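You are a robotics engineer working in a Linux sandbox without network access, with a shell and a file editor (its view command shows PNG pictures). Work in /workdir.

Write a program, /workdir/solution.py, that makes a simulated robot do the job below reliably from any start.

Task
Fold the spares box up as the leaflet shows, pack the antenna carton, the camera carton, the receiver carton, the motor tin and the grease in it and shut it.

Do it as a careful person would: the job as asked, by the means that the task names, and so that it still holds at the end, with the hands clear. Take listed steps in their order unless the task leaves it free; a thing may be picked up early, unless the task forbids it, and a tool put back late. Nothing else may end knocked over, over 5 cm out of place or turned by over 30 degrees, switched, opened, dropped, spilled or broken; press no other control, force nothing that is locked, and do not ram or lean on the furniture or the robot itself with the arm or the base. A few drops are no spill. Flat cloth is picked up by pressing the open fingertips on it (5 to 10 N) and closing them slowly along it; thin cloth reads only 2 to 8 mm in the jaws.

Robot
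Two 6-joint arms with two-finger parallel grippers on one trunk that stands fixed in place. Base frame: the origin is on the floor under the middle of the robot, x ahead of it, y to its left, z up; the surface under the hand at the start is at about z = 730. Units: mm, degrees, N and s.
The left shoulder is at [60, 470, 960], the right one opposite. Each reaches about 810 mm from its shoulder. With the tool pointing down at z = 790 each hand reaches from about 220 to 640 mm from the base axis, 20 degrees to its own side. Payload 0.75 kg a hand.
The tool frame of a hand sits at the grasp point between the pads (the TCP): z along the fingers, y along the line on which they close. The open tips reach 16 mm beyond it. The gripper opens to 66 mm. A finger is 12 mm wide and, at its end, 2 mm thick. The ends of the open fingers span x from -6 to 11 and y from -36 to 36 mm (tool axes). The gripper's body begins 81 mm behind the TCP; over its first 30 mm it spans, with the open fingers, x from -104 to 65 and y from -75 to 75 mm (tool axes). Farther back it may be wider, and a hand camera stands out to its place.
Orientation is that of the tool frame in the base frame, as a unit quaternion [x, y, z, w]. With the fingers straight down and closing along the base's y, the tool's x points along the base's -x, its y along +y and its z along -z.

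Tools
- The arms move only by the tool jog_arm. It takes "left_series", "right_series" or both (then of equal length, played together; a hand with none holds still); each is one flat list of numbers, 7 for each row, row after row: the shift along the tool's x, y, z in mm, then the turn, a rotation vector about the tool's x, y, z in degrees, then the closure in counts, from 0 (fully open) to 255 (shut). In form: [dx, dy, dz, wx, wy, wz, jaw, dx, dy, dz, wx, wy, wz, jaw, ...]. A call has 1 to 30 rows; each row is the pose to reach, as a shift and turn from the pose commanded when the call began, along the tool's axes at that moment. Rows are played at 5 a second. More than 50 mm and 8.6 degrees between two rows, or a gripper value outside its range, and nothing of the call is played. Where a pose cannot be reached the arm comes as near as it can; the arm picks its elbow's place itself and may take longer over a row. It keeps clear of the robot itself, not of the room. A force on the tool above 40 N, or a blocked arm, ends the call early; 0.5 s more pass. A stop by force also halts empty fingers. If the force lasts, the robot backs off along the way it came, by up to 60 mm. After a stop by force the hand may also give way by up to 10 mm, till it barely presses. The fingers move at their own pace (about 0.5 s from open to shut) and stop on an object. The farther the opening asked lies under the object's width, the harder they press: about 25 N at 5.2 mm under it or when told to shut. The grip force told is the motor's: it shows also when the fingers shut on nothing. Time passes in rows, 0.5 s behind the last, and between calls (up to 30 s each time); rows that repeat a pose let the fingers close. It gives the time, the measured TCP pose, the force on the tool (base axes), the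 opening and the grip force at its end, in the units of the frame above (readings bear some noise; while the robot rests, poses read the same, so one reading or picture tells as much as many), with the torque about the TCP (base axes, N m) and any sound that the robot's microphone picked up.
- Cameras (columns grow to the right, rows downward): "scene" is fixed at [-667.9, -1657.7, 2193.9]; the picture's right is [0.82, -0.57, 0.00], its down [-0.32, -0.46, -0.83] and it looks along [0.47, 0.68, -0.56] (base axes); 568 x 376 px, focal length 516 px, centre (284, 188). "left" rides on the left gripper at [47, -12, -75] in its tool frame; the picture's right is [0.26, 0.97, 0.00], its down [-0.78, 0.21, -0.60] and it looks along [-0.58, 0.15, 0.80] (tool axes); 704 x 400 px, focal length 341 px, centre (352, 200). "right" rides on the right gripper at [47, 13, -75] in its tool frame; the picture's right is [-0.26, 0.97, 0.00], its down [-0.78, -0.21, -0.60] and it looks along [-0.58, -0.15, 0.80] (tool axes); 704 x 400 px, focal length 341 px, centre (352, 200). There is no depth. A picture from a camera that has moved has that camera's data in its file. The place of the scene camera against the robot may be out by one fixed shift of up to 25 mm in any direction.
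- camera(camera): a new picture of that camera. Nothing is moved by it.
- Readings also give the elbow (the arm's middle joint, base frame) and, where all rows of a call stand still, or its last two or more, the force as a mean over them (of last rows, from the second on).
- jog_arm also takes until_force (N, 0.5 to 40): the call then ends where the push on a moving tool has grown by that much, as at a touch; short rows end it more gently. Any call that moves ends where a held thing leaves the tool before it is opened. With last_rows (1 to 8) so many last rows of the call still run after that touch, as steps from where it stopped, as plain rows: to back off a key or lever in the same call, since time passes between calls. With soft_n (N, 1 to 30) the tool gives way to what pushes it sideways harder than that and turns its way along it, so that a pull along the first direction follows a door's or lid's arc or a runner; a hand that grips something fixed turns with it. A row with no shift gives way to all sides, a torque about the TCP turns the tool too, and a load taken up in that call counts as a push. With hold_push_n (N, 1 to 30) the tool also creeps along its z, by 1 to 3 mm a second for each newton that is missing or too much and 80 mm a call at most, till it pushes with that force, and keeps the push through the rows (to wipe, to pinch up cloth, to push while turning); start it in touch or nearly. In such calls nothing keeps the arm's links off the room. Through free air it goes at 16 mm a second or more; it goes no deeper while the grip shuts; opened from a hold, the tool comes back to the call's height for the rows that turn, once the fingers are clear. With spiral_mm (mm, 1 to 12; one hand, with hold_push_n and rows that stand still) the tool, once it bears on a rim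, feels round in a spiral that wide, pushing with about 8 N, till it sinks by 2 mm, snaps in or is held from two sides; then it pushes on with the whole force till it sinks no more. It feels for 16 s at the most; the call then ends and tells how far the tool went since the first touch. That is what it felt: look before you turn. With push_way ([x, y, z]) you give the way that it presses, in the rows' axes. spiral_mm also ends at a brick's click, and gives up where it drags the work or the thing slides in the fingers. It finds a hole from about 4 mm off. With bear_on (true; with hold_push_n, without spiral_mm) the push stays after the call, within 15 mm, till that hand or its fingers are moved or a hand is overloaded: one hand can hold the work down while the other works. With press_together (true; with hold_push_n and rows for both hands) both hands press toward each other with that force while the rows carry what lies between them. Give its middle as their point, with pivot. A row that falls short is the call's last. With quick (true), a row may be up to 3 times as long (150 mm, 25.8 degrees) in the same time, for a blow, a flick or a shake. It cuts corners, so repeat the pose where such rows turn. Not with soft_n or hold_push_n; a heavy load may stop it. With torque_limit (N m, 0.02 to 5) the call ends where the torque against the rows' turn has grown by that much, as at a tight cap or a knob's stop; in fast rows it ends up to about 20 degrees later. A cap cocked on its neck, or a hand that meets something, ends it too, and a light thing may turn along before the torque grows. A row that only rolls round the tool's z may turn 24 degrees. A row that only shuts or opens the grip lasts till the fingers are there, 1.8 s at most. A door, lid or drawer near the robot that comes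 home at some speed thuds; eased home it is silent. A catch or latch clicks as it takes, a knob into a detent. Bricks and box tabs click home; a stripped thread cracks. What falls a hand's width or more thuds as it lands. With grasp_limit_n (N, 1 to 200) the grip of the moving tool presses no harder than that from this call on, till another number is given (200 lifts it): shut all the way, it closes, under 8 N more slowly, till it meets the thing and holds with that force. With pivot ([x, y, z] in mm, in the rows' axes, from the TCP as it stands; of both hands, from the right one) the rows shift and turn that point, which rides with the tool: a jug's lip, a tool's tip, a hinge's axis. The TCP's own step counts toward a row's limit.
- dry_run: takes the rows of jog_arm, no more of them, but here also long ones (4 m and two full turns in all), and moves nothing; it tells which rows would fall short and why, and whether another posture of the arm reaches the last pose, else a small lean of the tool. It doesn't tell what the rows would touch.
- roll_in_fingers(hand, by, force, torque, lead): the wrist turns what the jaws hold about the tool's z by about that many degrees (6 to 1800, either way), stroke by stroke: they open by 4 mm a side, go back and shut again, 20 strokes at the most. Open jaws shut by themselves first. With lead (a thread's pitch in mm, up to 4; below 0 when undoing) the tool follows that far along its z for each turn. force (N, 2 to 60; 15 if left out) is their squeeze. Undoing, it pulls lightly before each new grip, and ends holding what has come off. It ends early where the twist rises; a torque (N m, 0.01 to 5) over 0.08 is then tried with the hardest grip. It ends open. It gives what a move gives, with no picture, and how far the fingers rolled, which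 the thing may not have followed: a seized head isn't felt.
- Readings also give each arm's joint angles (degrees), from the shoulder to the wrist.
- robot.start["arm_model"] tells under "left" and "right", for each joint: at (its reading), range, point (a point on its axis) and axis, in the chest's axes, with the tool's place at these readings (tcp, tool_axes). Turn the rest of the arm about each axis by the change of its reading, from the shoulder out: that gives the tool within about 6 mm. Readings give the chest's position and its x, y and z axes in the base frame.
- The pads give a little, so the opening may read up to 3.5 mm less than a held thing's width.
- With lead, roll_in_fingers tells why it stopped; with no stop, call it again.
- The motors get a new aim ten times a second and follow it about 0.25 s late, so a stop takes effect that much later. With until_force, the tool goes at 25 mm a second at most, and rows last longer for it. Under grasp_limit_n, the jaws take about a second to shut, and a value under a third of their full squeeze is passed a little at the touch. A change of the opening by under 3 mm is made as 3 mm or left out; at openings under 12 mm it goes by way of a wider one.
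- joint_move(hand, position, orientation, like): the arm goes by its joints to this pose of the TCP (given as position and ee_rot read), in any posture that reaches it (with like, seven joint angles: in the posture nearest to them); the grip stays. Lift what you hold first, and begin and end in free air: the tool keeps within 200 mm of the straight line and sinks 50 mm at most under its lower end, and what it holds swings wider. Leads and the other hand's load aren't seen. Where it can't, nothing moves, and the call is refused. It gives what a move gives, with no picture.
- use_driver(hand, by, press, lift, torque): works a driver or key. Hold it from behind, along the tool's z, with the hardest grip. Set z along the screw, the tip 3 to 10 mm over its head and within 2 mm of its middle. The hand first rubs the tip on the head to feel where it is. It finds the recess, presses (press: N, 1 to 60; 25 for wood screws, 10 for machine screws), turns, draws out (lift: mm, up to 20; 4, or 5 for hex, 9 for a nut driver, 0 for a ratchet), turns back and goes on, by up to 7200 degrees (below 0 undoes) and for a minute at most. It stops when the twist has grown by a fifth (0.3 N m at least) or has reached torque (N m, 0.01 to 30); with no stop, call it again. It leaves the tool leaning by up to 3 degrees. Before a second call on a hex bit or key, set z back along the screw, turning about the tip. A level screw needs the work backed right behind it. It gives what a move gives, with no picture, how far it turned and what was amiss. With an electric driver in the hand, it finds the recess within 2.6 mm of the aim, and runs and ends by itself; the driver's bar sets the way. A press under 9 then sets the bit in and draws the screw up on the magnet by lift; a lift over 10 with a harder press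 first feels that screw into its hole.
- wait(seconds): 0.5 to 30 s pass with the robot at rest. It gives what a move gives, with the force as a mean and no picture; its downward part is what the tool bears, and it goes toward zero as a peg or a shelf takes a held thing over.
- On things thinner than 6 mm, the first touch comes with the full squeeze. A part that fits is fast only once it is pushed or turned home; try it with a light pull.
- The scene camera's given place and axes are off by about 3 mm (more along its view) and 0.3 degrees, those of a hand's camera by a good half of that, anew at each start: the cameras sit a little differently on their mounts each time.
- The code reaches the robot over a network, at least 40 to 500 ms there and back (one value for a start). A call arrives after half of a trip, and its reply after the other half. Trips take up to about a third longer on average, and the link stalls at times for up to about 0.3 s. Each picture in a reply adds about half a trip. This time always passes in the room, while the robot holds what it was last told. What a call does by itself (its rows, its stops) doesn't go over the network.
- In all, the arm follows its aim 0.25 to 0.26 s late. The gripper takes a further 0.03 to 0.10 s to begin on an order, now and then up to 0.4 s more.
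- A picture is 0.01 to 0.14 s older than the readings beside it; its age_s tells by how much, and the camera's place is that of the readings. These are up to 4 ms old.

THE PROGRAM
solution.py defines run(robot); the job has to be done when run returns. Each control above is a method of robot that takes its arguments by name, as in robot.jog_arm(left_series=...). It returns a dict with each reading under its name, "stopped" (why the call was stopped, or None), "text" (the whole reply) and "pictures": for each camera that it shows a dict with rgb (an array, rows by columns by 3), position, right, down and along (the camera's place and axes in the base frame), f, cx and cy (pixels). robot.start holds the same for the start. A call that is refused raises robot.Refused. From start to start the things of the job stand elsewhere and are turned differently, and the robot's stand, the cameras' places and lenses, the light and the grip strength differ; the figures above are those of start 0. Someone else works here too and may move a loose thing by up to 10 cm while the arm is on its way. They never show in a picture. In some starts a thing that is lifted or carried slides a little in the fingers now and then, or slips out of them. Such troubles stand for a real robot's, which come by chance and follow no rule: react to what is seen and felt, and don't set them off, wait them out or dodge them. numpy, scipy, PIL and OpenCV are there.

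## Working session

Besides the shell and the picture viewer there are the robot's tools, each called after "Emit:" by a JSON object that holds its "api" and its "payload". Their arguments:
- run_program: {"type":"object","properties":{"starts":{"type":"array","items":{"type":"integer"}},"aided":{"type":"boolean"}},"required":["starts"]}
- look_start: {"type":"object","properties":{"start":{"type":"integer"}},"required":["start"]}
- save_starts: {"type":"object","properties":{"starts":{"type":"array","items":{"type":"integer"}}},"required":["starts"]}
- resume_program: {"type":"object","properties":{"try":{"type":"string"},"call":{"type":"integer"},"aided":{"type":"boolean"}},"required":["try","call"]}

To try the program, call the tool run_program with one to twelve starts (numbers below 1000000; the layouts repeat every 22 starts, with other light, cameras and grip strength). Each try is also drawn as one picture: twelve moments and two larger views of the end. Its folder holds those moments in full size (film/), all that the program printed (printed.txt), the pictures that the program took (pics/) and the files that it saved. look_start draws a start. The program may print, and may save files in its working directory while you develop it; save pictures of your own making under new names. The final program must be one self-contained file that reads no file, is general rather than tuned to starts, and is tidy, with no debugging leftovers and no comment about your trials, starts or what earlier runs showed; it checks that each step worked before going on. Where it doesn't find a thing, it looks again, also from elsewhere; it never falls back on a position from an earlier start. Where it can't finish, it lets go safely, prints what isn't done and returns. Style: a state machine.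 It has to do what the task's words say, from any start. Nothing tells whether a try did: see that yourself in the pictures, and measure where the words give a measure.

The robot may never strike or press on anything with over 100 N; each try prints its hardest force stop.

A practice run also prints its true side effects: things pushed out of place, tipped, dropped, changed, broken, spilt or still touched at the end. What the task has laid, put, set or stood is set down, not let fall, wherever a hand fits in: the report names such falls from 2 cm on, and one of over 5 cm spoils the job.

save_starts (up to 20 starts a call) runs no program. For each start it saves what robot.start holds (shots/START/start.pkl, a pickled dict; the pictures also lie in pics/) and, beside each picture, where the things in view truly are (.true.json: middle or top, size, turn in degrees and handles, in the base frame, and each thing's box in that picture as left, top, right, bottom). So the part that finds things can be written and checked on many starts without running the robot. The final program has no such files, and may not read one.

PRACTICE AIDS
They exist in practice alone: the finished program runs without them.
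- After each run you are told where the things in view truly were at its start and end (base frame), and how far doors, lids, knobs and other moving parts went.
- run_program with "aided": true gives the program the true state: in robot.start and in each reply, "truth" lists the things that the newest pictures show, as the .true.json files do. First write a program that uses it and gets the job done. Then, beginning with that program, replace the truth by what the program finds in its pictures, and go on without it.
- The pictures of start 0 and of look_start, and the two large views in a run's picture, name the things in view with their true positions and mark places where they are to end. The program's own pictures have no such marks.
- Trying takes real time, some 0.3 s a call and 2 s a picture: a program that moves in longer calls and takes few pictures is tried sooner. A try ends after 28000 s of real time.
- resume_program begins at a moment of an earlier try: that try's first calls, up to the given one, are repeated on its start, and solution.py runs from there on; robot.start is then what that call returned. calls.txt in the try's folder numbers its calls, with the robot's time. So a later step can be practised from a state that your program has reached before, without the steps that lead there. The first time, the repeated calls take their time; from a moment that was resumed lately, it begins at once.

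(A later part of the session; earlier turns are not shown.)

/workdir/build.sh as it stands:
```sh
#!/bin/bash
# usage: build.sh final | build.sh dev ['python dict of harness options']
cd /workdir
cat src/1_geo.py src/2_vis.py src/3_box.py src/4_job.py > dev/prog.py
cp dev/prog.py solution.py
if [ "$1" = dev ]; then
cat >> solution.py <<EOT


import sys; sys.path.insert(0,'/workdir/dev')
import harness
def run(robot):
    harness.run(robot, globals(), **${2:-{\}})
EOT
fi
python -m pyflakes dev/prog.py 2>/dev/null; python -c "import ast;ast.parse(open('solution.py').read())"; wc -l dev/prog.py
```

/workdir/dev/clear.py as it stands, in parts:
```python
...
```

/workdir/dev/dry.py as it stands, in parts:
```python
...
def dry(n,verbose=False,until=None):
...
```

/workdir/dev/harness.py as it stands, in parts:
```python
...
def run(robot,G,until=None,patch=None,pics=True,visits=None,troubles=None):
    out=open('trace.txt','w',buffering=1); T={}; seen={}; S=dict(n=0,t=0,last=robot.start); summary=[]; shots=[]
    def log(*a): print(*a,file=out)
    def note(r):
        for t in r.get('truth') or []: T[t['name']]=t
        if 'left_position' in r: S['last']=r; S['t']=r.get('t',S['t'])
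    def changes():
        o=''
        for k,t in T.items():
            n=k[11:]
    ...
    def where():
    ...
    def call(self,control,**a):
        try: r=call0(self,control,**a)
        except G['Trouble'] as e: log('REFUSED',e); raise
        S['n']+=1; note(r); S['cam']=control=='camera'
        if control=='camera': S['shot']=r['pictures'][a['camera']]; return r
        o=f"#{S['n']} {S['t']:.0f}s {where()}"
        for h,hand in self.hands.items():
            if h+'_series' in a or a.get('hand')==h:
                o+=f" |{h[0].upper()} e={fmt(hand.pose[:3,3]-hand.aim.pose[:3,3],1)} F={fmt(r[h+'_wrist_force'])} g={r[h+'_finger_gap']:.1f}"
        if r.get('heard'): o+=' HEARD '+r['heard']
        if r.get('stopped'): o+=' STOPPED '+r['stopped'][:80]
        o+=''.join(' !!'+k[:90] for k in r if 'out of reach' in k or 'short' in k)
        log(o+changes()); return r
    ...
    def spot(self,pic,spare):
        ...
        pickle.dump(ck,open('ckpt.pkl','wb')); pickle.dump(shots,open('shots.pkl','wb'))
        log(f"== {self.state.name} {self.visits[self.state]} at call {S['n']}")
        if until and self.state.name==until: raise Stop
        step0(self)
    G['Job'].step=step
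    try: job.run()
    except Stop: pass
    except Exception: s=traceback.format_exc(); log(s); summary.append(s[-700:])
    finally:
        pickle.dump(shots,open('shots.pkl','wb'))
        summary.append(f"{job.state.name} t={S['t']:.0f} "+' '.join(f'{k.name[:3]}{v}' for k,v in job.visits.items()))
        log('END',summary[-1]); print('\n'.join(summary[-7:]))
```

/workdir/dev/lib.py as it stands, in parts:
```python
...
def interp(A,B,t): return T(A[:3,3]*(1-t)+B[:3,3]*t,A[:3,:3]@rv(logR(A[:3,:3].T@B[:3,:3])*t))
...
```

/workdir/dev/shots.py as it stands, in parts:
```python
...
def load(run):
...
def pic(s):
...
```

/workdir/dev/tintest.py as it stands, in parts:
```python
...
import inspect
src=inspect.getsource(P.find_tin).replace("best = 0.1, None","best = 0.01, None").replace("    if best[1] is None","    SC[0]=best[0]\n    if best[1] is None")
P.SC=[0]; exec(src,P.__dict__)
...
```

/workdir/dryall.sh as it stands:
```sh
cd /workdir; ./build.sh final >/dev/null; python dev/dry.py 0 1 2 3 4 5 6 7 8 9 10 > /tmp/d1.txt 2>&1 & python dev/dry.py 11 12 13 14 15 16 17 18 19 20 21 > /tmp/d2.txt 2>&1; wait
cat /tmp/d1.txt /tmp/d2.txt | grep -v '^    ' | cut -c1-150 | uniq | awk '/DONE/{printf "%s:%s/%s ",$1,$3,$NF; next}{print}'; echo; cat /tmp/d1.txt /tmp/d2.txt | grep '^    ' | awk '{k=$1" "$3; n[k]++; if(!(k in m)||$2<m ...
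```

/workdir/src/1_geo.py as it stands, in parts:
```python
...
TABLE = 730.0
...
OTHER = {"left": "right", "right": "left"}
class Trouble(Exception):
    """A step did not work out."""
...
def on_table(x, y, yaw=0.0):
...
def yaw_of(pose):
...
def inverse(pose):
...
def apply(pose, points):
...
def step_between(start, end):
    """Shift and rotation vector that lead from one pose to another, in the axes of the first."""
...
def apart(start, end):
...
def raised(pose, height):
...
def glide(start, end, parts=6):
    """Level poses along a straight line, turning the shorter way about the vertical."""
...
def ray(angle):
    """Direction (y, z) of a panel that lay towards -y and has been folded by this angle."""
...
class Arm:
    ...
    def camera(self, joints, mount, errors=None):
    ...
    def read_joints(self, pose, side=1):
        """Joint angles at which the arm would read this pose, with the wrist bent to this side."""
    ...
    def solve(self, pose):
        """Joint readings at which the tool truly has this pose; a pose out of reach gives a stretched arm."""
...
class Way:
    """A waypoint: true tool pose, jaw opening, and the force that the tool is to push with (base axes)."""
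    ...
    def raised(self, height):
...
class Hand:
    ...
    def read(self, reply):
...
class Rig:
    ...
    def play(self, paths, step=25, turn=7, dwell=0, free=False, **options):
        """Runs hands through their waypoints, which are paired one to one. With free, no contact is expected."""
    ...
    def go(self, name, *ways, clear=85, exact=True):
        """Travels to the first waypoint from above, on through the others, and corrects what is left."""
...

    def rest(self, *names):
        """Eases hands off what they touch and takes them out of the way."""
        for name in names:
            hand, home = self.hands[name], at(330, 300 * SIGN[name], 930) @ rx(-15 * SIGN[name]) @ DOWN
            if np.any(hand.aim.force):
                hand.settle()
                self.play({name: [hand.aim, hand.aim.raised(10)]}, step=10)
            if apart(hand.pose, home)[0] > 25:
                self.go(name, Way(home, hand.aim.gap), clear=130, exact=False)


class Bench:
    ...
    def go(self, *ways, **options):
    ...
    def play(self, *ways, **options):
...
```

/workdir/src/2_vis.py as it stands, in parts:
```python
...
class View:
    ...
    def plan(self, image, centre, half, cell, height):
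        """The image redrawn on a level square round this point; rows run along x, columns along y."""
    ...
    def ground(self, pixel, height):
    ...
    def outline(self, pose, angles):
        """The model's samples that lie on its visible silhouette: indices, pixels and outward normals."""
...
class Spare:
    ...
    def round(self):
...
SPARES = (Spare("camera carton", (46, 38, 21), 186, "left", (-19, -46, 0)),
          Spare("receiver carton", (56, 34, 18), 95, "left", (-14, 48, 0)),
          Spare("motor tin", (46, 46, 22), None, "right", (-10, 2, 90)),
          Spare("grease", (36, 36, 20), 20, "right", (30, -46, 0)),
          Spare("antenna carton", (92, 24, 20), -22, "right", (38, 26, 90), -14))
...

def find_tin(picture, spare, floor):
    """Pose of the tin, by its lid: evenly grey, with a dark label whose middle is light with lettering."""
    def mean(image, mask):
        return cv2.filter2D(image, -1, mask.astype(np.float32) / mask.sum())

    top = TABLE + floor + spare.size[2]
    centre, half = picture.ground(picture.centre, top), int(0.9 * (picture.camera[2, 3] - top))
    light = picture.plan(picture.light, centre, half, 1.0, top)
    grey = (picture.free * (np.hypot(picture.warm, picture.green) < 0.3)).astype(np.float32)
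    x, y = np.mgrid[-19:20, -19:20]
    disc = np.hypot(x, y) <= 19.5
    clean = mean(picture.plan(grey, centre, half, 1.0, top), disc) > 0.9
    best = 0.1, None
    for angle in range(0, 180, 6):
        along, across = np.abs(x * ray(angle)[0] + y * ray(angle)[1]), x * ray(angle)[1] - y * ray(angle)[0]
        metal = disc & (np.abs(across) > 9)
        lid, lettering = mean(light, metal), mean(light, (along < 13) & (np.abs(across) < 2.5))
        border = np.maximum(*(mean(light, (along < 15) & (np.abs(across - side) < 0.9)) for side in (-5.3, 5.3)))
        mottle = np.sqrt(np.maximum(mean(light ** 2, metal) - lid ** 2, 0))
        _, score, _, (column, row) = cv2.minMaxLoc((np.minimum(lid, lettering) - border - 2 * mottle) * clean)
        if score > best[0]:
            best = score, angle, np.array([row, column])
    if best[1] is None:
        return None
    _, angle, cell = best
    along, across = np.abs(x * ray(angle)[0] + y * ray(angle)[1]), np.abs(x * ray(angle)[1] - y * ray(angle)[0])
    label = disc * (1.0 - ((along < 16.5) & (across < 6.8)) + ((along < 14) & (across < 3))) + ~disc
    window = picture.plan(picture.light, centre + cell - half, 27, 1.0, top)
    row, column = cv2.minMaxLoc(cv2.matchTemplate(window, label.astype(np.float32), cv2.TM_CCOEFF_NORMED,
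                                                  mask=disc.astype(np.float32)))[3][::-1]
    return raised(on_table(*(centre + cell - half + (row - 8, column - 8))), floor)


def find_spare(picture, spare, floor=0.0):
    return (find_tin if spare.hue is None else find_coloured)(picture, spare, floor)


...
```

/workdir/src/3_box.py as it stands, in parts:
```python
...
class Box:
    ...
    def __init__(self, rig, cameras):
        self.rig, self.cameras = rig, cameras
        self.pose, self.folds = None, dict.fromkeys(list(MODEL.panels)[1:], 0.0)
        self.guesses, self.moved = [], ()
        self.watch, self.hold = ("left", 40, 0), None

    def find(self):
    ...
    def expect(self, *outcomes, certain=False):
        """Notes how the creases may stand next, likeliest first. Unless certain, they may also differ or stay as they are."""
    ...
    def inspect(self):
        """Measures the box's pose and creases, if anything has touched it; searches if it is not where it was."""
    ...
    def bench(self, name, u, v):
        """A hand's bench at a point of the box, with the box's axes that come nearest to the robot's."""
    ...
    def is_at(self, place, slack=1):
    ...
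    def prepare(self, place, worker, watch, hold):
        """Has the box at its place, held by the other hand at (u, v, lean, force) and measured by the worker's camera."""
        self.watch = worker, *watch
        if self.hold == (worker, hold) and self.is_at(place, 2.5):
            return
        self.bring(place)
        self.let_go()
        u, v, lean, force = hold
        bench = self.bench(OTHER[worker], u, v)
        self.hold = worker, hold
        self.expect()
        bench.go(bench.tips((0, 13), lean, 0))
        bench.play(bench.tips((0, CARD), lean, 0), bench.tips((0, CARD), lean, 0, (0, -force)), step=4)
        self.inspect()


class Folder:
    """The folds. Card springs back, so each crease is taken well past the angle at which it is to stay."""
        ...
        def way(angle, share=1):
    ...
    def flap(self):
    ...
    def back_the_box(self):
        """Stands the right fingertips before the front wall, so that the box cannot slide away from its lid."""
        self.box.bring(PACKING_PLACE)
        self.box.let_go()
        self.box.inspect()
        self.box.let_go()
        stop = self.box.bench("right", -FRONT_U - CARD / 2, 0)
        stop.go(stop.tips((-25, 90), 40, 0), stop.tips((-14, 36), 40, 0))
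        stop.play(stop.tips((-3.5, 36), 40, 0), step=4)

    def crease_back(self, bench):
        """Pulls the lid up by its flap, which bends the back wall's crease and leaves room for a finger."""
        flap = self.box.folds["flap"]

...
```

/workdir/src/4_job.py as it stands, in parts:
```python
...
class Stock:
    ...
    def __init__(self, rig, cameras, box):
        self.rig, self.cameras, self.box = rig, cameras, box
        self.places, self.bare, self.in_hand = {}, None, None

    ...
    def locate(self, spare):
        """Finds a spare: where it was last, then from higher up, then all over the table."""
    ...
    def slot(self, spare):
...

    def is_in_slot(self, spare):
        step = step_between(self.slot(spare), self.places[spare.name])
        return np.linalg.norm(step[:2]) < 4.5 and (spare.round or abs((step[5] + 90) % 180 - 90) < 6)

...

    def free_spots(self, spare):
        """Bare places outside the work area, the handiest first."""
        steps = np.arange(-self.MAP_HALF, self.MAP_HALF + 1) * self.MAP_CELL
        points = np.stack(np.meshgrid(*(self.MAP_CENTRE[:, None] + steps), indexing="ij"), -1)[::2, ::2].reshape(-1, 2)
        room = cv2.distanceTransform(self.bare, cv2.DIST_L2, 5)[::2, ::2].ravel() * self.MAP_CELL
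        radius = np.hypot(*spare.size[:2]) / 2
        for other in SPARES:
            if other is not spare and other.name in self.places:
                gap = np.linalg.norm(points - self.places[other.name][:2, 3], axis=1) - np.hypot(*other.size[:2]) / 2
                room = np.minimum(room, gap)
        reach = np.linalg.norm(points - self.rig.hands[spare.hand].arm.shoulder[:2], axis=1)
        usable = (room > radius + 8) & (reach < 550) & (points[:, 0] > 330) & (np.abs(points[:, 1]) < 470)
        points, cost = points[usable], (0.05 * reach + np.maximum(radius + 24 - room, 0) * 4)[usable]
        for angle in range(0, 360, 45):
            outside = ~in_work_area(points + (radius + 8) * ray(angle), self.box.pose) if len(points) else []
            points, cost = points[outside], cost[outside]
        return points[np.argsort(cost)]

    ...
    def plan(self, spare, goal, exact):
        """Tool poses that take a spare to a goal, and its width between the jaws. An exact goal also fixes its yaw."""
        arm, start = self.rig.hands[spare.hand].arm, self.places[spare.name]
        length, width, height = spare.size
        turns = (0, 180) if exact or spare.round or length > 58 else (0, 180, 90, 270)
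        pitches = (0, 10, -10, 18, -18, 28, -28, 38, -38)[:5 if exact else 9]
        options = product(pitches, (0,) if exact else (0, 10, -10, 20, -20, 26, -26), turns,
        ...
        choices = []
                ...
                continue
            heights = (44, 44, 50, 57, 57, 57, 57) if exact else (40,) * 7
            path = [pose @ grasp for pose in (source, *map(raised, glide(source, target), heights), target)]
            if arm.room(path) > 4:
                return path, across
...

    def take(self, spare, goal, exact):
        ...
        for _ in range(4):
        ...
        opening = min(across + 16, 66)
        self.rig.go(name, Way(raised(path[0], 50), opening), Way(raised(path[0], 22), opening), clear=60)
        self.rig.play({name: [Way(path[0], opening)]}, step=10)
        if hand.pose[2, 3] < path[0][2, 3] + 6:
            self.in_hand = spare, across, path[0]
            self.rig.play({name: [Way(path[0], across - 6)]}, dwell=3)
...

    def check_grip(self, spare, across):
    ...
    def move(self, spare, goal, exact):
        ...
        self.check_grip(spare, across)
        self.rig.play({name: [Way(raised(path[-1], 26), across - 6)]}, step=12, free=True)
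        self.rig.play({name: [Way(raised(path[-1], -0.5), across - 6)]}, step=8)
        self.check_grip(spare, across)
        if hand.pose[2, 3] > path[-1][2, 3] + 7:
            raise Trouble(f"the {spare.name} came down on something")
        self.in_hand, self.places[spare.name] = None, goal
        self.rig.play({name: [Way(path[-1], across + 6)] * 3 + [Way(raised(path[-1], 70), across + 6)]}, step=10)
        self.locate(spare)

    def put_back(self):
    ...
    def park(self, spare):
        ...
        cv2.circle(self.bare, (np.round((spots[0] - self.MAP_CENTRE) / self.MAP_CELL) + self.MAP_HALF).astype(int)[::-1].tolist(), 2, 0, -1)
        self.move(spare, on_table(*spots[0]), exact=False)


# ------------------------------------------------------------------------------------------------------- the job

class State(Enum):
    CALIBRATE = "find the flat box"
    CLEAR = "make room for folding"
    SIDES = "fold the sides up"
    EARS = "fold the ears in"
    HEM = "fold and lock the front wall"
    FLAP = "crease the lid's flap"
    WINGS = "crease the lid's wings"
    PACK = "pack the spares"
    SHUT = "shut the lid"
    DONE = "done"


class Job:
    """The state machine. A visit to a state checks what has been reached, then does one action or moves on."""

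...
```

```bash
cd /workdir && sed -n '/#47 /,/#100 /p' runs/054_start19/trace.txt | cut -c1-150
```

```text
#47 135s take/rest/go |L e=[-1.1 -1.2 -0.2] F=[7 -2 0] g=65.9
#48 139s move/take/go |R e=[-2.9 2.2 -2.8] F=[1 -0 2] g=65.9
  #49 antenna carton [602 -92 730] err=[4.1 -1.9] 2
#50 142s move/take/go |R e=[-0.4 0.6 -4.7] F=[-8 -6 2] g=40.0
#51 143s move/take/go |R e=[-2.1 -1.4 -6.3] F=[13 9 -4] g=40.0
#52 144s move/take/go |R e=[1.1 1.5 0.3] F=[14 10 -4] g=40.0
#53 146s park/move/take |R e=[2.1 1.9 8.2] F=[-13 -10 2] g=40.0
PRINT Trouble while trying to make room for folding: the antenna carton is not well in the fingers
#54 148s let_go |R e=[-2.5 0.5 0.0] F=[12 9 -4] g=40.0
#55 153s let_go/rest/go |R e=[-1.9 0.6 3.7] F=[7 3 1] g=40.0
== CLEAR 1 at call 55
#56 157s move/take/go |R e=[-1.8 1.1 0.3] F=[2 1 3] g=64.0
  #57 antenna carton [601 -92 730] err=[3.5 -2.1] 1
#58 160s move/take/go |R e=[2.0 -1.8 -1.2] F=[2 0 2] g=39.8
#59 161s move/take/go |R e=[-4.8 3.3 -4.3] F=[4 2 -4] g=39.8
#60 162s move/take/go |R e=[1.1 0.2 -0.1] F=[5 4 -3] g=39.8
#61 164s park/move/take |R e=[3.2 0.8 9.7] F=[-3 -1 2] g=39.8
PRINT Trouble while trying to make room for folding: the antenna carton is not well in the fingers
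#62 166s let_go |R e=[-2.5 -3.7 -2.9] F=[14 10 -3] g=39.8
#63 170s let_go/rest/go |R e=[-1.0 -2.0 1.8] F=[6 2 1] g=39.8
== CLEAR 2 at call 63
#64 175s move/take/go |R e=[-3.4 0.2 -0.1] F=[2 1 2] g=63.8
  #65 antenna carton [601 -92 730] err=[3.3 -2.0] 1
#66 178s move/take/go |R e=[0.7 -1.9 -3.2] F=[-3 -2 2] g=39.8
#67 179s move/take/go |R e=[-0.7 1.8 2.7] F=[-4 -3 -3] g=39.8
#68 180s move/take/go |R e=[-3.1 0.4 -7.3] F=[1 2 -4] g=39.8
#69 182s park/move/take |R e=[4.0 3.2 8.2] F=[2 2 2] g=39.8
PRINT Trouble while trying to make room for folding: the antenna carton is not well in the fingers
#70 184s let_go |R e=[0.6 0.1 -1.9] F=[15 11 -4] g=39.8 antenna=[601 -88 740]@-65
#71 188s let_go/rest/go |R e=[3.6 0.4 5.0] F=[7 3 1] g=39.8
== CLEAR 3 at call 71
#72 193s move/take/go |R e=[-2.6 0.0 -2.7] F=[-0 -0 3] g=65.9
  #73 antenna carton [605 -90 730] err=[3.6 -2.3] 0
#74 196s move/take/go |R e=[1.4 -1.7 1.8] F=[3 1 2] g=40.5
#75 197s move/take/go |R e=[-2.2 2.6 -2.5] F=[4 1 3] g=40.5
#76 198s move/take/go |R e=[-1.5 -0.3 -5.0] F=[3 2 -3] g=40.5
#77 199s park/move/take |R e=[0.7 0.9 2.5] F=[-8 -5 2] g=40.5
#78 201s park/move/take |R e=[2.0 2.2 3.6] F=[-7 -4 4] g=25.2 antenna=[604 -86 740]@-64/1
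#79 203s park/move |R e=[-0.5 -0.8 -4.1] F=[7 4 -5] g=24.4 antenna=[601 -89 770]@-64/5
#80 207s park/move |R e=[-2.1 -1.2 -2.5] F=[8 0 -6] g=24.4 antenna=[535 -382 774]@-64/5
#81 208s park/move |R e=[1.3 -0.9 2.4] F=[-7 -0 2] g=24.4 antenna=[539 -381 764]@-64/6
#82 210s park/move |R e=[2.4 -0.7 4.8] F=[-10 -1 12] g=24.2 antenna=[540 -381 741]@-64/6
#83 213s park/move |R e=[-1.0 -1.0 -1.1] F=[-0 0 -5] g=30.2 antenna=[540 -381 740]@-64
#84 216s move/locate/look |R e=[1.0 0.2 0.9] F=[-11 -3 -1] g=65.9
  #85 antenna carton [542 -385 730] err=[1.5 -3.8] 0
== CLEAR 4 at call 85
#86 220s move/take/go |R e=[-1.3 -2.4 -0.5] F=[2 0 3] g=65.9
  #87 grease [403 -224 730] err=[0.1 -3.0] 0
#88 224s move/take/go |R e=[1.5 1.2 0.9] F=[2 1 2] g=52.2
#89 225s move/take/go |R e=[-1.2 -0.6 -1.1] F=[-0 0 2] g=52.2
#90 226s move/take/go |R e=[-0.2 -1.1 -1.1] F=[7 5 -4] g=52.2
#91 227s park/move/take |R e=[-1.5 -0.6 -0.9] F=[0 1 3] g=52.2
#92 229s park/move/take |R e=[-1.6 -0.9 -1.3] F=[-1 -0 5] g=35.0
#93 231s park/move |R e=[-1.1 -0.6 -1.8] F=[-0 -1 -4] g=35.0 grease=[403 -222 779]@28
#94 233s park/move |R e=[-0.0 -1.9 -0.5] F=[-8 -3 0] g=35.0 grease=[475 -286 780]@28
#95 234s park/move |R e=[-0.8 0.5 -0.6] F=[2 0 2] g=35.0 grease=[475 -284 766]@29
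#96 235s park/move |R e=[-1.2 0.3 0.1] F=[1 0 3] g=35.0 grease=[474 -284 741]@29
#97 238s park/move |R e=[-0.7 0.9 -0.9] F=[-0 -0 -5] g=42.0
#98 241s move/locate/look |R e=[0.3 1.0 1.6] F=[-10 -4 -1] g=65.9
  #99 grease [476 -287 730] err=[1.3 -3.2] 0
== CLEAR 5 at call 99
#100 244s rest/go |R e=[0.5 1.0 -0.3] F=[7 4 0] g=65.9
```

```bash
cd /workdir && python - <<'E'
p='src/2_vis.py'; s=open(p).read()
old=s[s.index("def find_tin("):s.index("def find_spare(")]
new='''def find_tin(picture, spare, floor):
    """Pose of the tin, by its lid: evenly grey, with a dark label whose middle is light with lettering."""
    def mean(image, mask):
        return cv2.filter2D(image, -1, mask.astype(np.float32) / mask.sum())

    top = TABLE + floor + spare.size[2]
    centre, half = picture.ground(picture.centre, top), int(0.8 * (picture.camera[2, 3] - top))
    light = picture.plan(picture.light, centre, half, 1.0, top)
    grey = (picture.free * (np.hypot(picture.warm, picture.green) < 0.3)).astype(np.float32)
    cells = np.moveaxis(np.mgrid[-19:20, -19:20], 0, -1)
    disc = np.linalg.norm(cells, axis=2) <= 19.5
    clean = mean(picture.plan(grey, centre, half, 1.0, top), disc) > 0.9
    best = 0.18, None, None
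    for angle in range(0, 180, 9):
        along, across = np.abs(cells @ ray(angle)), cells @ ray(angle + 90)
        metal, text = disc & (np.abs(across) > 9), (along < 14) & (np.abs(across) < 2.8)
        lid = mean(light, metal)
        border = np.maximum(*(mean(light, (along < 15) & (np.abs(across - side) < 0.9)) for side in (-5.3, 5.3)))
        mottle = np.sqrt(np.maximum(mean(light ** 2, metal) - lid ** 2, 0))
        _, score, _, cell = cv2.minMaxLoc((np.minimum(lid, mean(light, text)) - border - 2 * mottle) * clean)
        if score > best[0]:
            best = score, centre + cell[::-1] - half, (along > 16.5) | (np.abs(across) > 6.8) | text
    _, place, bright = best
    if place is None:
        return None
    likeness = cv2.matchTemplate(picture.plan(picture.light, place, 25, 1.0, top), bright.astype(np.float32),
                                 cv2.TM_CCOEFF_NORMED, mask=disc.astype(np.float32))
    return raised(on_table(*(place + cv2.minMaxLoc(likeness)[3][::-1] - 6)), floor)


'''
s=s.replace(old,new); open(p,'w').write(s)

p='src/1_geo.py'; s=open(p).read()
s=s.replace('''    def rest(self, *names):''','''    def lower(self, name, way, *heights):
        """Comes straight down to a waypoint, and makes up for the lag that shows at each of these heights."""
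        for height in heights:
            self.play({name: [way.raised(height)]}, step=12, free=True)
        self.play({name: [way]}, step=8)

    def rest(self, *names):''')
open(p,'w').write(s)

p='src/3_box.py'; s=open(p).read()
s=s.replace('''        self.guesses, self.moved = [], ()
        self.watch, self.hold''','''        self.guesses, self.moved, self.picture = [], (), None
        self.watch, self.hold''')
s=s.replace('''                self.guesses, self.moved = [], ()
                return
''','''                self.guesses, self.moved, self.picture = [], (), picture
                return
''')
s=s.replace('''(0, -force)), step=4)
        self.inspect()
''','''(0, -force)), step=4)
        self.inspect()
        if apart(self.bench(OTHER[worker], u, v).pose, bench.pose)[0] > 12 or not self.is_at(place, 2.5):
            raise Trouble("the box has moved")
''')
open(p,'w').write(s)

p='src/4_job.py'; s=open(p).read()
s=s.replace('''            heights = (44, 44, 50, 57, 57, 57, 57) if exact else (40,) * 7
            path = [pose @ grasp for pose in (source, *map(raised, glide(source, target), heights), target)]
''','''            carried = [raised(pose, np.interp(apart(pose, self.box.pose)[0], (180, 250), (55, 44)) if exact else 38)
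                       for pose in glide(source, target, 8)]
            path = [pose @ grasp for pose in (source, *carried, target)]
''')
s=s.replace('''        self.rig.go(name, Way(raised(path[0], 50), opening), Way(raised(path[0], 22), opening), clear=60)
        self.rig.play({name: [Way(path[0], opening)]}, step=10)
        if hand.pose[2, 3] < path[0][2, 3] + 6:
''','''        self.rig.go(name, Way(raised(path[0], 52), opening), clear=60, exact=False)
        self.rig.lower(name, Way(path[0], opening), 34, 19)
        if hand.pose[2, 3] > path[0][2, 3] + 3.5:
            self.rig.play({name: [Way(path[0], opening, (0, 0, -4))]})
        if hand.pose[2, 3] < path[0][2, 3] + 6:
''')
s=s.replace('''        self.rig.play({name: [Way(raised(path[-1], 26), across - 6)]}, step=12, free=True)
        self.rig.play({name: [Way(raised(path[-1], -0.5), across - 6)]}, step=8)
        self.check_grip(spare, across)
''','''        self.rig.lower(name, Way(raised(path[-1], -0.5), across - 6), *((40, 27) if exact else (20,)))
        self.check_grip(spare, across)
''')
s=s.replace('''across + 6)]}, step=10)
        self.locate(spare)
''','''across + 6)]}, step=10)
''')
s=s.replace('''        self.move(spare, on_table(*spots[0]), exact=False)
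''','''        self.move(spare, on_table(*spots[0]), exact=False)
        self.locate(spare)

    def pack(self, spare):
        self.box.watch = spare.hand, 10, 0
        self.box.expect()
        self.move(spare, self.slot(spare), exact=True)

    def review(self):
        """Measures the spares that should be in the box, in the newest picture of it or else one by one."""
        for spare in SPARES:
            if spare.name not in self.places:
                self.locate(spare)
            elif apart(self.places[spare.name], self.box.pose)[0] < 170:
                pose = self.spot(self.box.picture, spare)
                if pose is None:
                    self.locate(spare)
                else:
                    self.places[spare.name] = pose
''')
s=s.replace('''        box.inspect()
        for spare in SPARES:
            if spare.name not in stock.places:
                stock.locate(spare)
            if not stock.is_in_slot(spare):
                stock.move(spare, stock.slot(spare), exact=True)
                return State.PACK
        return State.SHUT
''','''        box.inspect()
        stock.review()
        for spare in SPARES:
            if not stock.is_packed(spare):
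                stock.pack(spare)
                return State.PACK
        return State.SHUT
''')
old=s[s.index("    def is_in_slot(self, spare):"):s.index("    def free_spots(")]
new='''    def is_packed(self, spare):
        """Whether a spare stands near enough to its slot to leave room for the others and for the wings and flap."""
        step = step_between(self.slot(spare), self.places[spare.name])
        u, v, _ = apply(inverse(self.box.pose), self.outline(spare)).T
        last = all(self.tries[each.name] for each in SPARES)
        slack = 3 if last else 1 + max(self.tries[spare.name] - 1, 0) / 2
        return (np.linalg.norm(step[:2]) < 5 * slack and (spare.round or abs((step[5] + 90) % 180 - 90) < 6 * slack)
                and u.min() > -47 and u.max() < 57 and np.abs(v).max() < 77)

'''
s=s.replace(old,new)
s=s.replace("self.places, self.bare, self.in_hand = {}, None, None","self.places, self.bare, self.in_hand, self.tries = {}, None, None, Counter()")
s=s.replace('''        self.move(spare, self.slot(spare), exact=True)

''','''        self.move(spare, self.slot(spare), exact=True)
        self.tries[spare.name] += 1

''')
open(p,'w').write(s)

p='dev/harness.py'; s=open(p).read()
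s=s.replace("        if r.get('heard'): o+=","""                J.append((S['n'],h,hand.arm.read_joints(hand.sent),hand.joints.copy(),hand.trend.copy(),hand.drift.copy(),float(np.linalg.norm(hand.aim.force)),where(),hand.arm.solve(hand.aim.pose),bool(r.get('stopped'))))
        if r.get('heard'): o+=""")
s=s.replace("summary=[]; shots=[]","summary=[]; shots=[]; J=[]")
s=s.replace("    finally:\n","    finally:\n        pickle.dump(J,open('joints.pkl','wb'))\n")
open(p,'w').write(s)
E
./build.sh dev "dict(visits=11,troubles=3)"; sed -i 's/best = 0.1, None/best = 0.18, None/; s/"best = 0.01, None"/"best = 0.01, None"/; s/if best\[1\] is None","    SC\[0\]=best\[0\]\\n    if best\[1\] is None/if place is None","    SC[0]=best[0]\\n    if place is None/' dev/tintest.py; python dev/tintest.py 054_start19 054_start8 057_start0; python - <<'E'
import sys; sys.path.insert(0,'/workdir/dev')
from shots import *
for s in load('057_start0'):
    if s['n'] in (442,454,467,469,480,494):
        p=pic(s); o=''
        for sp in P.SPARES:
            t=s['T'][sp.name]; r=P.find_spare(p,sp,3)
            o+=f" {sp.name[:3]} "+('-' if r is None else f"{(r[:2,3]-t['centre'][:2]).round(1)}{0 if sp.round else (P.yaw_of(r)-t['yaw']+90)%180-90:.0f}")
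        print(s['n'],s['name'],o)
E
python dev/dry.py 0 2>&1 | tail -9
```

```text
1655 dev/prog.py
19:39=0.44[ 1 -2] 19:111=0.56[ 2 -2] 19:120=0.59[ 1 -2] 19:127=0.57[ 2 -2] 19:141=0.59[ 2 -2] t8:37=0.79[ 3 -5] t8:47=0.74[ 3 -5] t8:49=0.34[ 3 -6] t8:63=0.48[ 4 -5] t8:127=0.96[ 4 -6] t8:136=0.84[ 4 -4] t8:143=0.72[ 4 -4] t8:151=0.75[ 4 -5] t8:164=0.77[ 4 -4] t0:431=0.82[5 2] t0:442=0.75[3 2] t0:454=0.63[4 2] t0:467=0.89[4 2] t0:469=0.56[3 2] t0:480=0.89[4 2]
[(0.15, 't8', 116), (0.08, 't0', 402), (0.03, 't8', 39)]
[('19', 9), ('t8', 9), ('t0', 514)] 0.6797733306884766
442 right  cam [3.6 2.9]0 rec [3.8 2.1]1 mot [2.9 2. ]0 gre - ant -
454 right  cam [3.9 3.7]-1 rec [2.4 2. ]1 mot [3.7 1.5]0 gre [3.2 3.4]0 ant -
467 right  cam [4.2 2.5]0 rec - mot [3.6 1.8]0 gre [4.1 2.4]0 ant [3.7 1.7]1
469 right  cam [4.5 2.7]0 rec [3.5 2.4]1 mot [3.5 2.3]0 gre [3.6 2.6]0 ant [3.8 1.5]1
480 right  cam [4.2 2.3]0 rec - mot [4.3 1.7]0 gre [4.5 2.6]0 ant [3.5 1.3]1
494 left  cam - rec - mot - gre [5.5 2.5]0 ant [4.  1.8]2
0 PACK {'CALIBRATE': 1, 'CLEAR': 4, 'SIDES': 3, 'EARS': 7, 'HEM': 4, 'FLAP': 2, 'WINGS': 3, 'PACK': 18} rows,calls,pics [4545, 493, 90] time 1492
    margin 5 clear/park/move/take
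    margin 6 clear/park/move
    margin 6 clear/park/move/lower
    hh 11 ears/ear
    hh 12 ears/flatten_back_ear
    plate 7 ears/ear
    hh 9 hem/lock_hem
    hh 14 wings/wing/sweep
```

```bash
cd /workdir && sed -i 's/best = 0.18, None, None/best = 0.22, None, None/' src/2_vis.py && sed -i 's/best = 0.18, None/best = 0.22, None/' dev/tintest.py && cat dev/dry.py | cut -c1-220
```

```text
import sys,json,pickle,time,numpy as np,cv2
sys.path.insert(0,'/workdir/dev')
import prog as P
from prog import *
from clear import handpts
from scipy.spatial import cKDTree
from functools import lru_cache
@lru_cache(None)
def hp(h,g): return handpts(h,g)[::3]
def armpts(hand):
    ch=hand.arm.links(hand.joints,hand.arm.errors); e,w=ch[2][:3,3],ch[4][:3,3]
    return np.array([e+(w-e)*t for t in np.linspace(0,1,15)])
def things(n):
    T={}
    for c in ('left','right','scene'):
        for t in json.load(open(f'/workdir/shots/{n}/pics/000_{c}.true.json'))['things']: T[t['name']]=t
    return T
class Robot:
    class Refused(Exception): pass
def dry(n,verbose=False,until=None):
    T=things(n); robot=Robot(); robot.start=pickle.load(open(f'/workdir/shots/{n}/start.pkl','rb'))
    job=Job(robot); rig=job.rig; box=job.box; stock=job.stock
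    true_box=on_table(*T['spares box']['centre'][:2],T['spares box']['yaw']+90)
    true={s.name:on_table(*T[s.name]['centre'][:2],T[s.name]['yaw']) for s in SPARES if s.name in T}
    worst={}; rows=[0,0,0]
    def where():
        f=sys._getframe(); names=[]
        while f: 
            if f.f_code.co_filename.endswith('prog.py') and f.f_code.co_name not in('run','step','play','send','<genexpr>','<lambda>'): names.append(f.f_code.co_name)
            f=f.f_back
        return '/'.join(names[::-1][:4])
    def note(kind,val,lim,w):
        if val<lim and val<worst.get((kind,w),1e9): worst[(kind,w)]=val
    def check(w,moving):
        pts={h:apply(rig.hands[h].pose,hp(h,int(rig.hands[h].gap/4)*4)) for h in SIGN}
        if np.linalg.norm(rig.hands['left'].pose[:3,3]-rig.hands['right'].pose[:3,3])<420:
            note('hh',cKDTree(pts['left']).query(pts['right'],distance_upper_bound=30)[0].min(),16,w)
            for h in SIGN: note('arm',cKDTree(armpts(rig.hands[h])).query(pts[OTHER[h]])[0].min()-35,16,w)
        for h in moving:
            p=pts[h]; body=p[np.linalg.norm(p-rig.hands[h].pose[:3,3],axis=1)>45]
            note('table',body[:,2].min()-730,10,w)
            note('plate',np.max([p[:,0]-170,p[:,2]-833],0).min(),8,w)
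            note('margin',rig.hands[h].arm.margin(rig.hands[h].joints),6,w)
            low=p[p[:,2]<760]
            for s in SPARES:
                if s.name in true and len(low) and not ('take' in w or 'move' in w or 'shut' in w):
                    q=np.abs(apply(inverse(true[s.name]),low)-(0,0,s.size[2]/2))-np.array(s.size)/2
                    note('item',q.max(1).min(),8,w)
            for k,t in T.items():
                if 'tray' in k and 'centre' in t and len(low):
                    q=np.abs(apply(inverse(frame(t['centre'],(0,0,t['yaw']))),low))-np.array(t['size'])/2
                    note('tray',q.max(1).min(),8,w)
    def commands(self,start,ways):
        j=self.arm.solve(start.pose); out=[]
        for way in ways:
            j2=self.arm.solve(way.pose)
            if self.arm.margin(j2)<0.5: raise Trouble(f'{self.name} cannot reach {way.pose[:3,3].round()} {j2.round()} in {where()}')
            note('jump',-np.abs(j2-j).max(),-30,where())
            j=j2; out.append((j,way.gap))
        return out
    Hand.commands=commands
    def send(hands,rs,options):
        w=where(); rows[0]+=len(rs); rows[1]+=1+(len(rs)-1)//30
        for r in rs:
            for hand,(j,g) in zip(hands,r):
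                hand.joints=j; hand.gap=max(g,6 if 'flatten' in w else 2)
                if stock.in_hand and stock.in_hand[0].hand==hand.name: hand.gap=stock.in_hand[1]-1
            check(w,[h.name for h in hands])
        if 'lock_hem' in w: rig.heard='click'
    rig.send=send
    def swing(name,pose):
        h=rig.hands[name]; h.joints=h.arm.solve(pose); h.settle()
    rig.swing=swing
    class Pic: pass
    def take(name):
        rows[2]+=1; p=Pic(); h=rig.hands[name]; p.camera=h.pose@job.cameras.mounts[name]; p.centre=np.array([352,200]); return p
    job.cameras.take=take
    P.search=lambda *a: true_box
    P.align=lambda *a: Fit(true_box,{},None,200,1.0)
    P.calibrate=lambda arms,s,pose: (true_box,0)
    P.measure=lambda pic,pose,guesses,moved: Fit(pose,guesses[0],None,200,1.0)
    def spot(pic,spare):
        q=apply(inverse(pic.camera),true[spare.name][:3,3]); return true[spare.name] if q[2]>0 and abs(q[0]/q[2])<0.95 and abs(q[1]/q[2])<0.53 else None
    stock.spot=spot
    def bare(pics,centre,half,cell):
        st=np.arange(-half,half+1)*cell; x,y=np.meshgrid(centre[0]+st,centre[1]+st,indexing='ij'); ok=(x>260)&(x<720)&(np.abs(y)<560)
        pts=np.stack([x,y,x*0+730],-1)
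        for k,t in T.items():
            if 'centre' in t and 'size' in t and 'spares box' not in k:
                q=np.abs(apply(inverse(on_table(*t['centre'][:2],t['yaw'])),pts))[...,:2]-np.array(t['size'][:2])/2
                ok&=q.max(-1)>8
        ok&=~((x<450)&(y<-275)&(y>-450)); ok&=~(x>610)|(y<-200)
        return ok.astype(np.uint8)
    P.bare_table=bare
    move0=stock.move; locate0=stock.locate; pend=[]
    def move(spare,goal,exact):
        pend.append((spare,goal,exact)); move0(spare,goal,exact)
    plan0=stock.plan; last={}
    def plan(spare,goal,exact):
        t=time.time(); r=plan0(spare,goal,exact); last['end']=r[0][-1]@inverse(r[0][0])@stock.places[spare.name]; last['t']=time.time()-t; last['r']=r; return r
    def locate(spare):
        if pend and stock.places.get(spare.name) is pend[-1][1]:
            g=last['r'][0]
            if verbose: print(f'   {spare.name:16}',true[spare.name][:2,3].round(),'->',last['end'][:2,3].round(),'tool z',g[0][:3,2].round(2),'yaw',round(yaw_of(g[0]@DOWN)),round(yaw_of(g[-1]@DOWN)),f"{last['t']:.1f}s")
            true[spare.name]=last['end']
        locate0(spare)
    stock.move,stock.locate,stock.plan=move,locate,plan
    while job.state not in (State.DONE,until) and sum(job.troubles.values())<3 and max(job.visits.values(),default=0)<18:
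        job.step()
    print(n,job.state.name,dict((k.name,v) for k,v in job.visits.items()) if verbose else job.visits[State.CLEAR],'rows,calls,pics',rows,'time',round(rows[0]*0.2+rows[1]*1.0+rows[2]*1))
    for (k,w),v in worst.items(): print(f'    {k} {v:.0f} {w}')
if __name__=='__main__':
    for n in sys.argv[1:]: dry(int(n),len(sys.argv)==2)
```

```bash
cd /workdir && python - <<'E'
p='dev/dry.py'; s=open(p).read()
s=s.replace("pend.append((spare,goal,exact)); move0(spare,goal,exact)","pend.append((spare,goal,exact)); move0(spare,goal,exact); true[spare.name]=last['end']")
open(p,'w').write(s)
E
./build.sh dev "dict(visits=11,troubles=3)"; time ./dryall.sh 2>&1 | tail -42
```

```text
1655 dev/prog.py
0:4/1143 1:5/1160 2:5/1166 3:3/1111 4:5/1158 5:3/1115 6:5/1168 7:4/1120 8:6/1182 9:4/1136 10:4/1120 11:5/1150 12:5/1165 13:6/1189 14:5/1159 15:5/1166 16:4/1133 17:5/1159 18:5/1160 19:4/1140 20:4/1134 21:5/1166 
hh ears/ear 11 x22
hh ears/flatten_back_ear 12 x22
hh hem/lock_hem 9 x22
hh wings/wing/pry/go 16 x1
hh wings/wing/sweep 14 x22
margin calibrate/calibrate/look 3 x1
margin clear/park/move 5 x5
margin clear/park/move/lower 5 x2
margin clear/park/move/take 4 x6
margin pack/pack/move/take 6 x1
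plate ears/ear 7 x22
table shut/shut/go/go 7 x22
real	2m43.537s
user	4m55.415s
sys	0m0.380s
```

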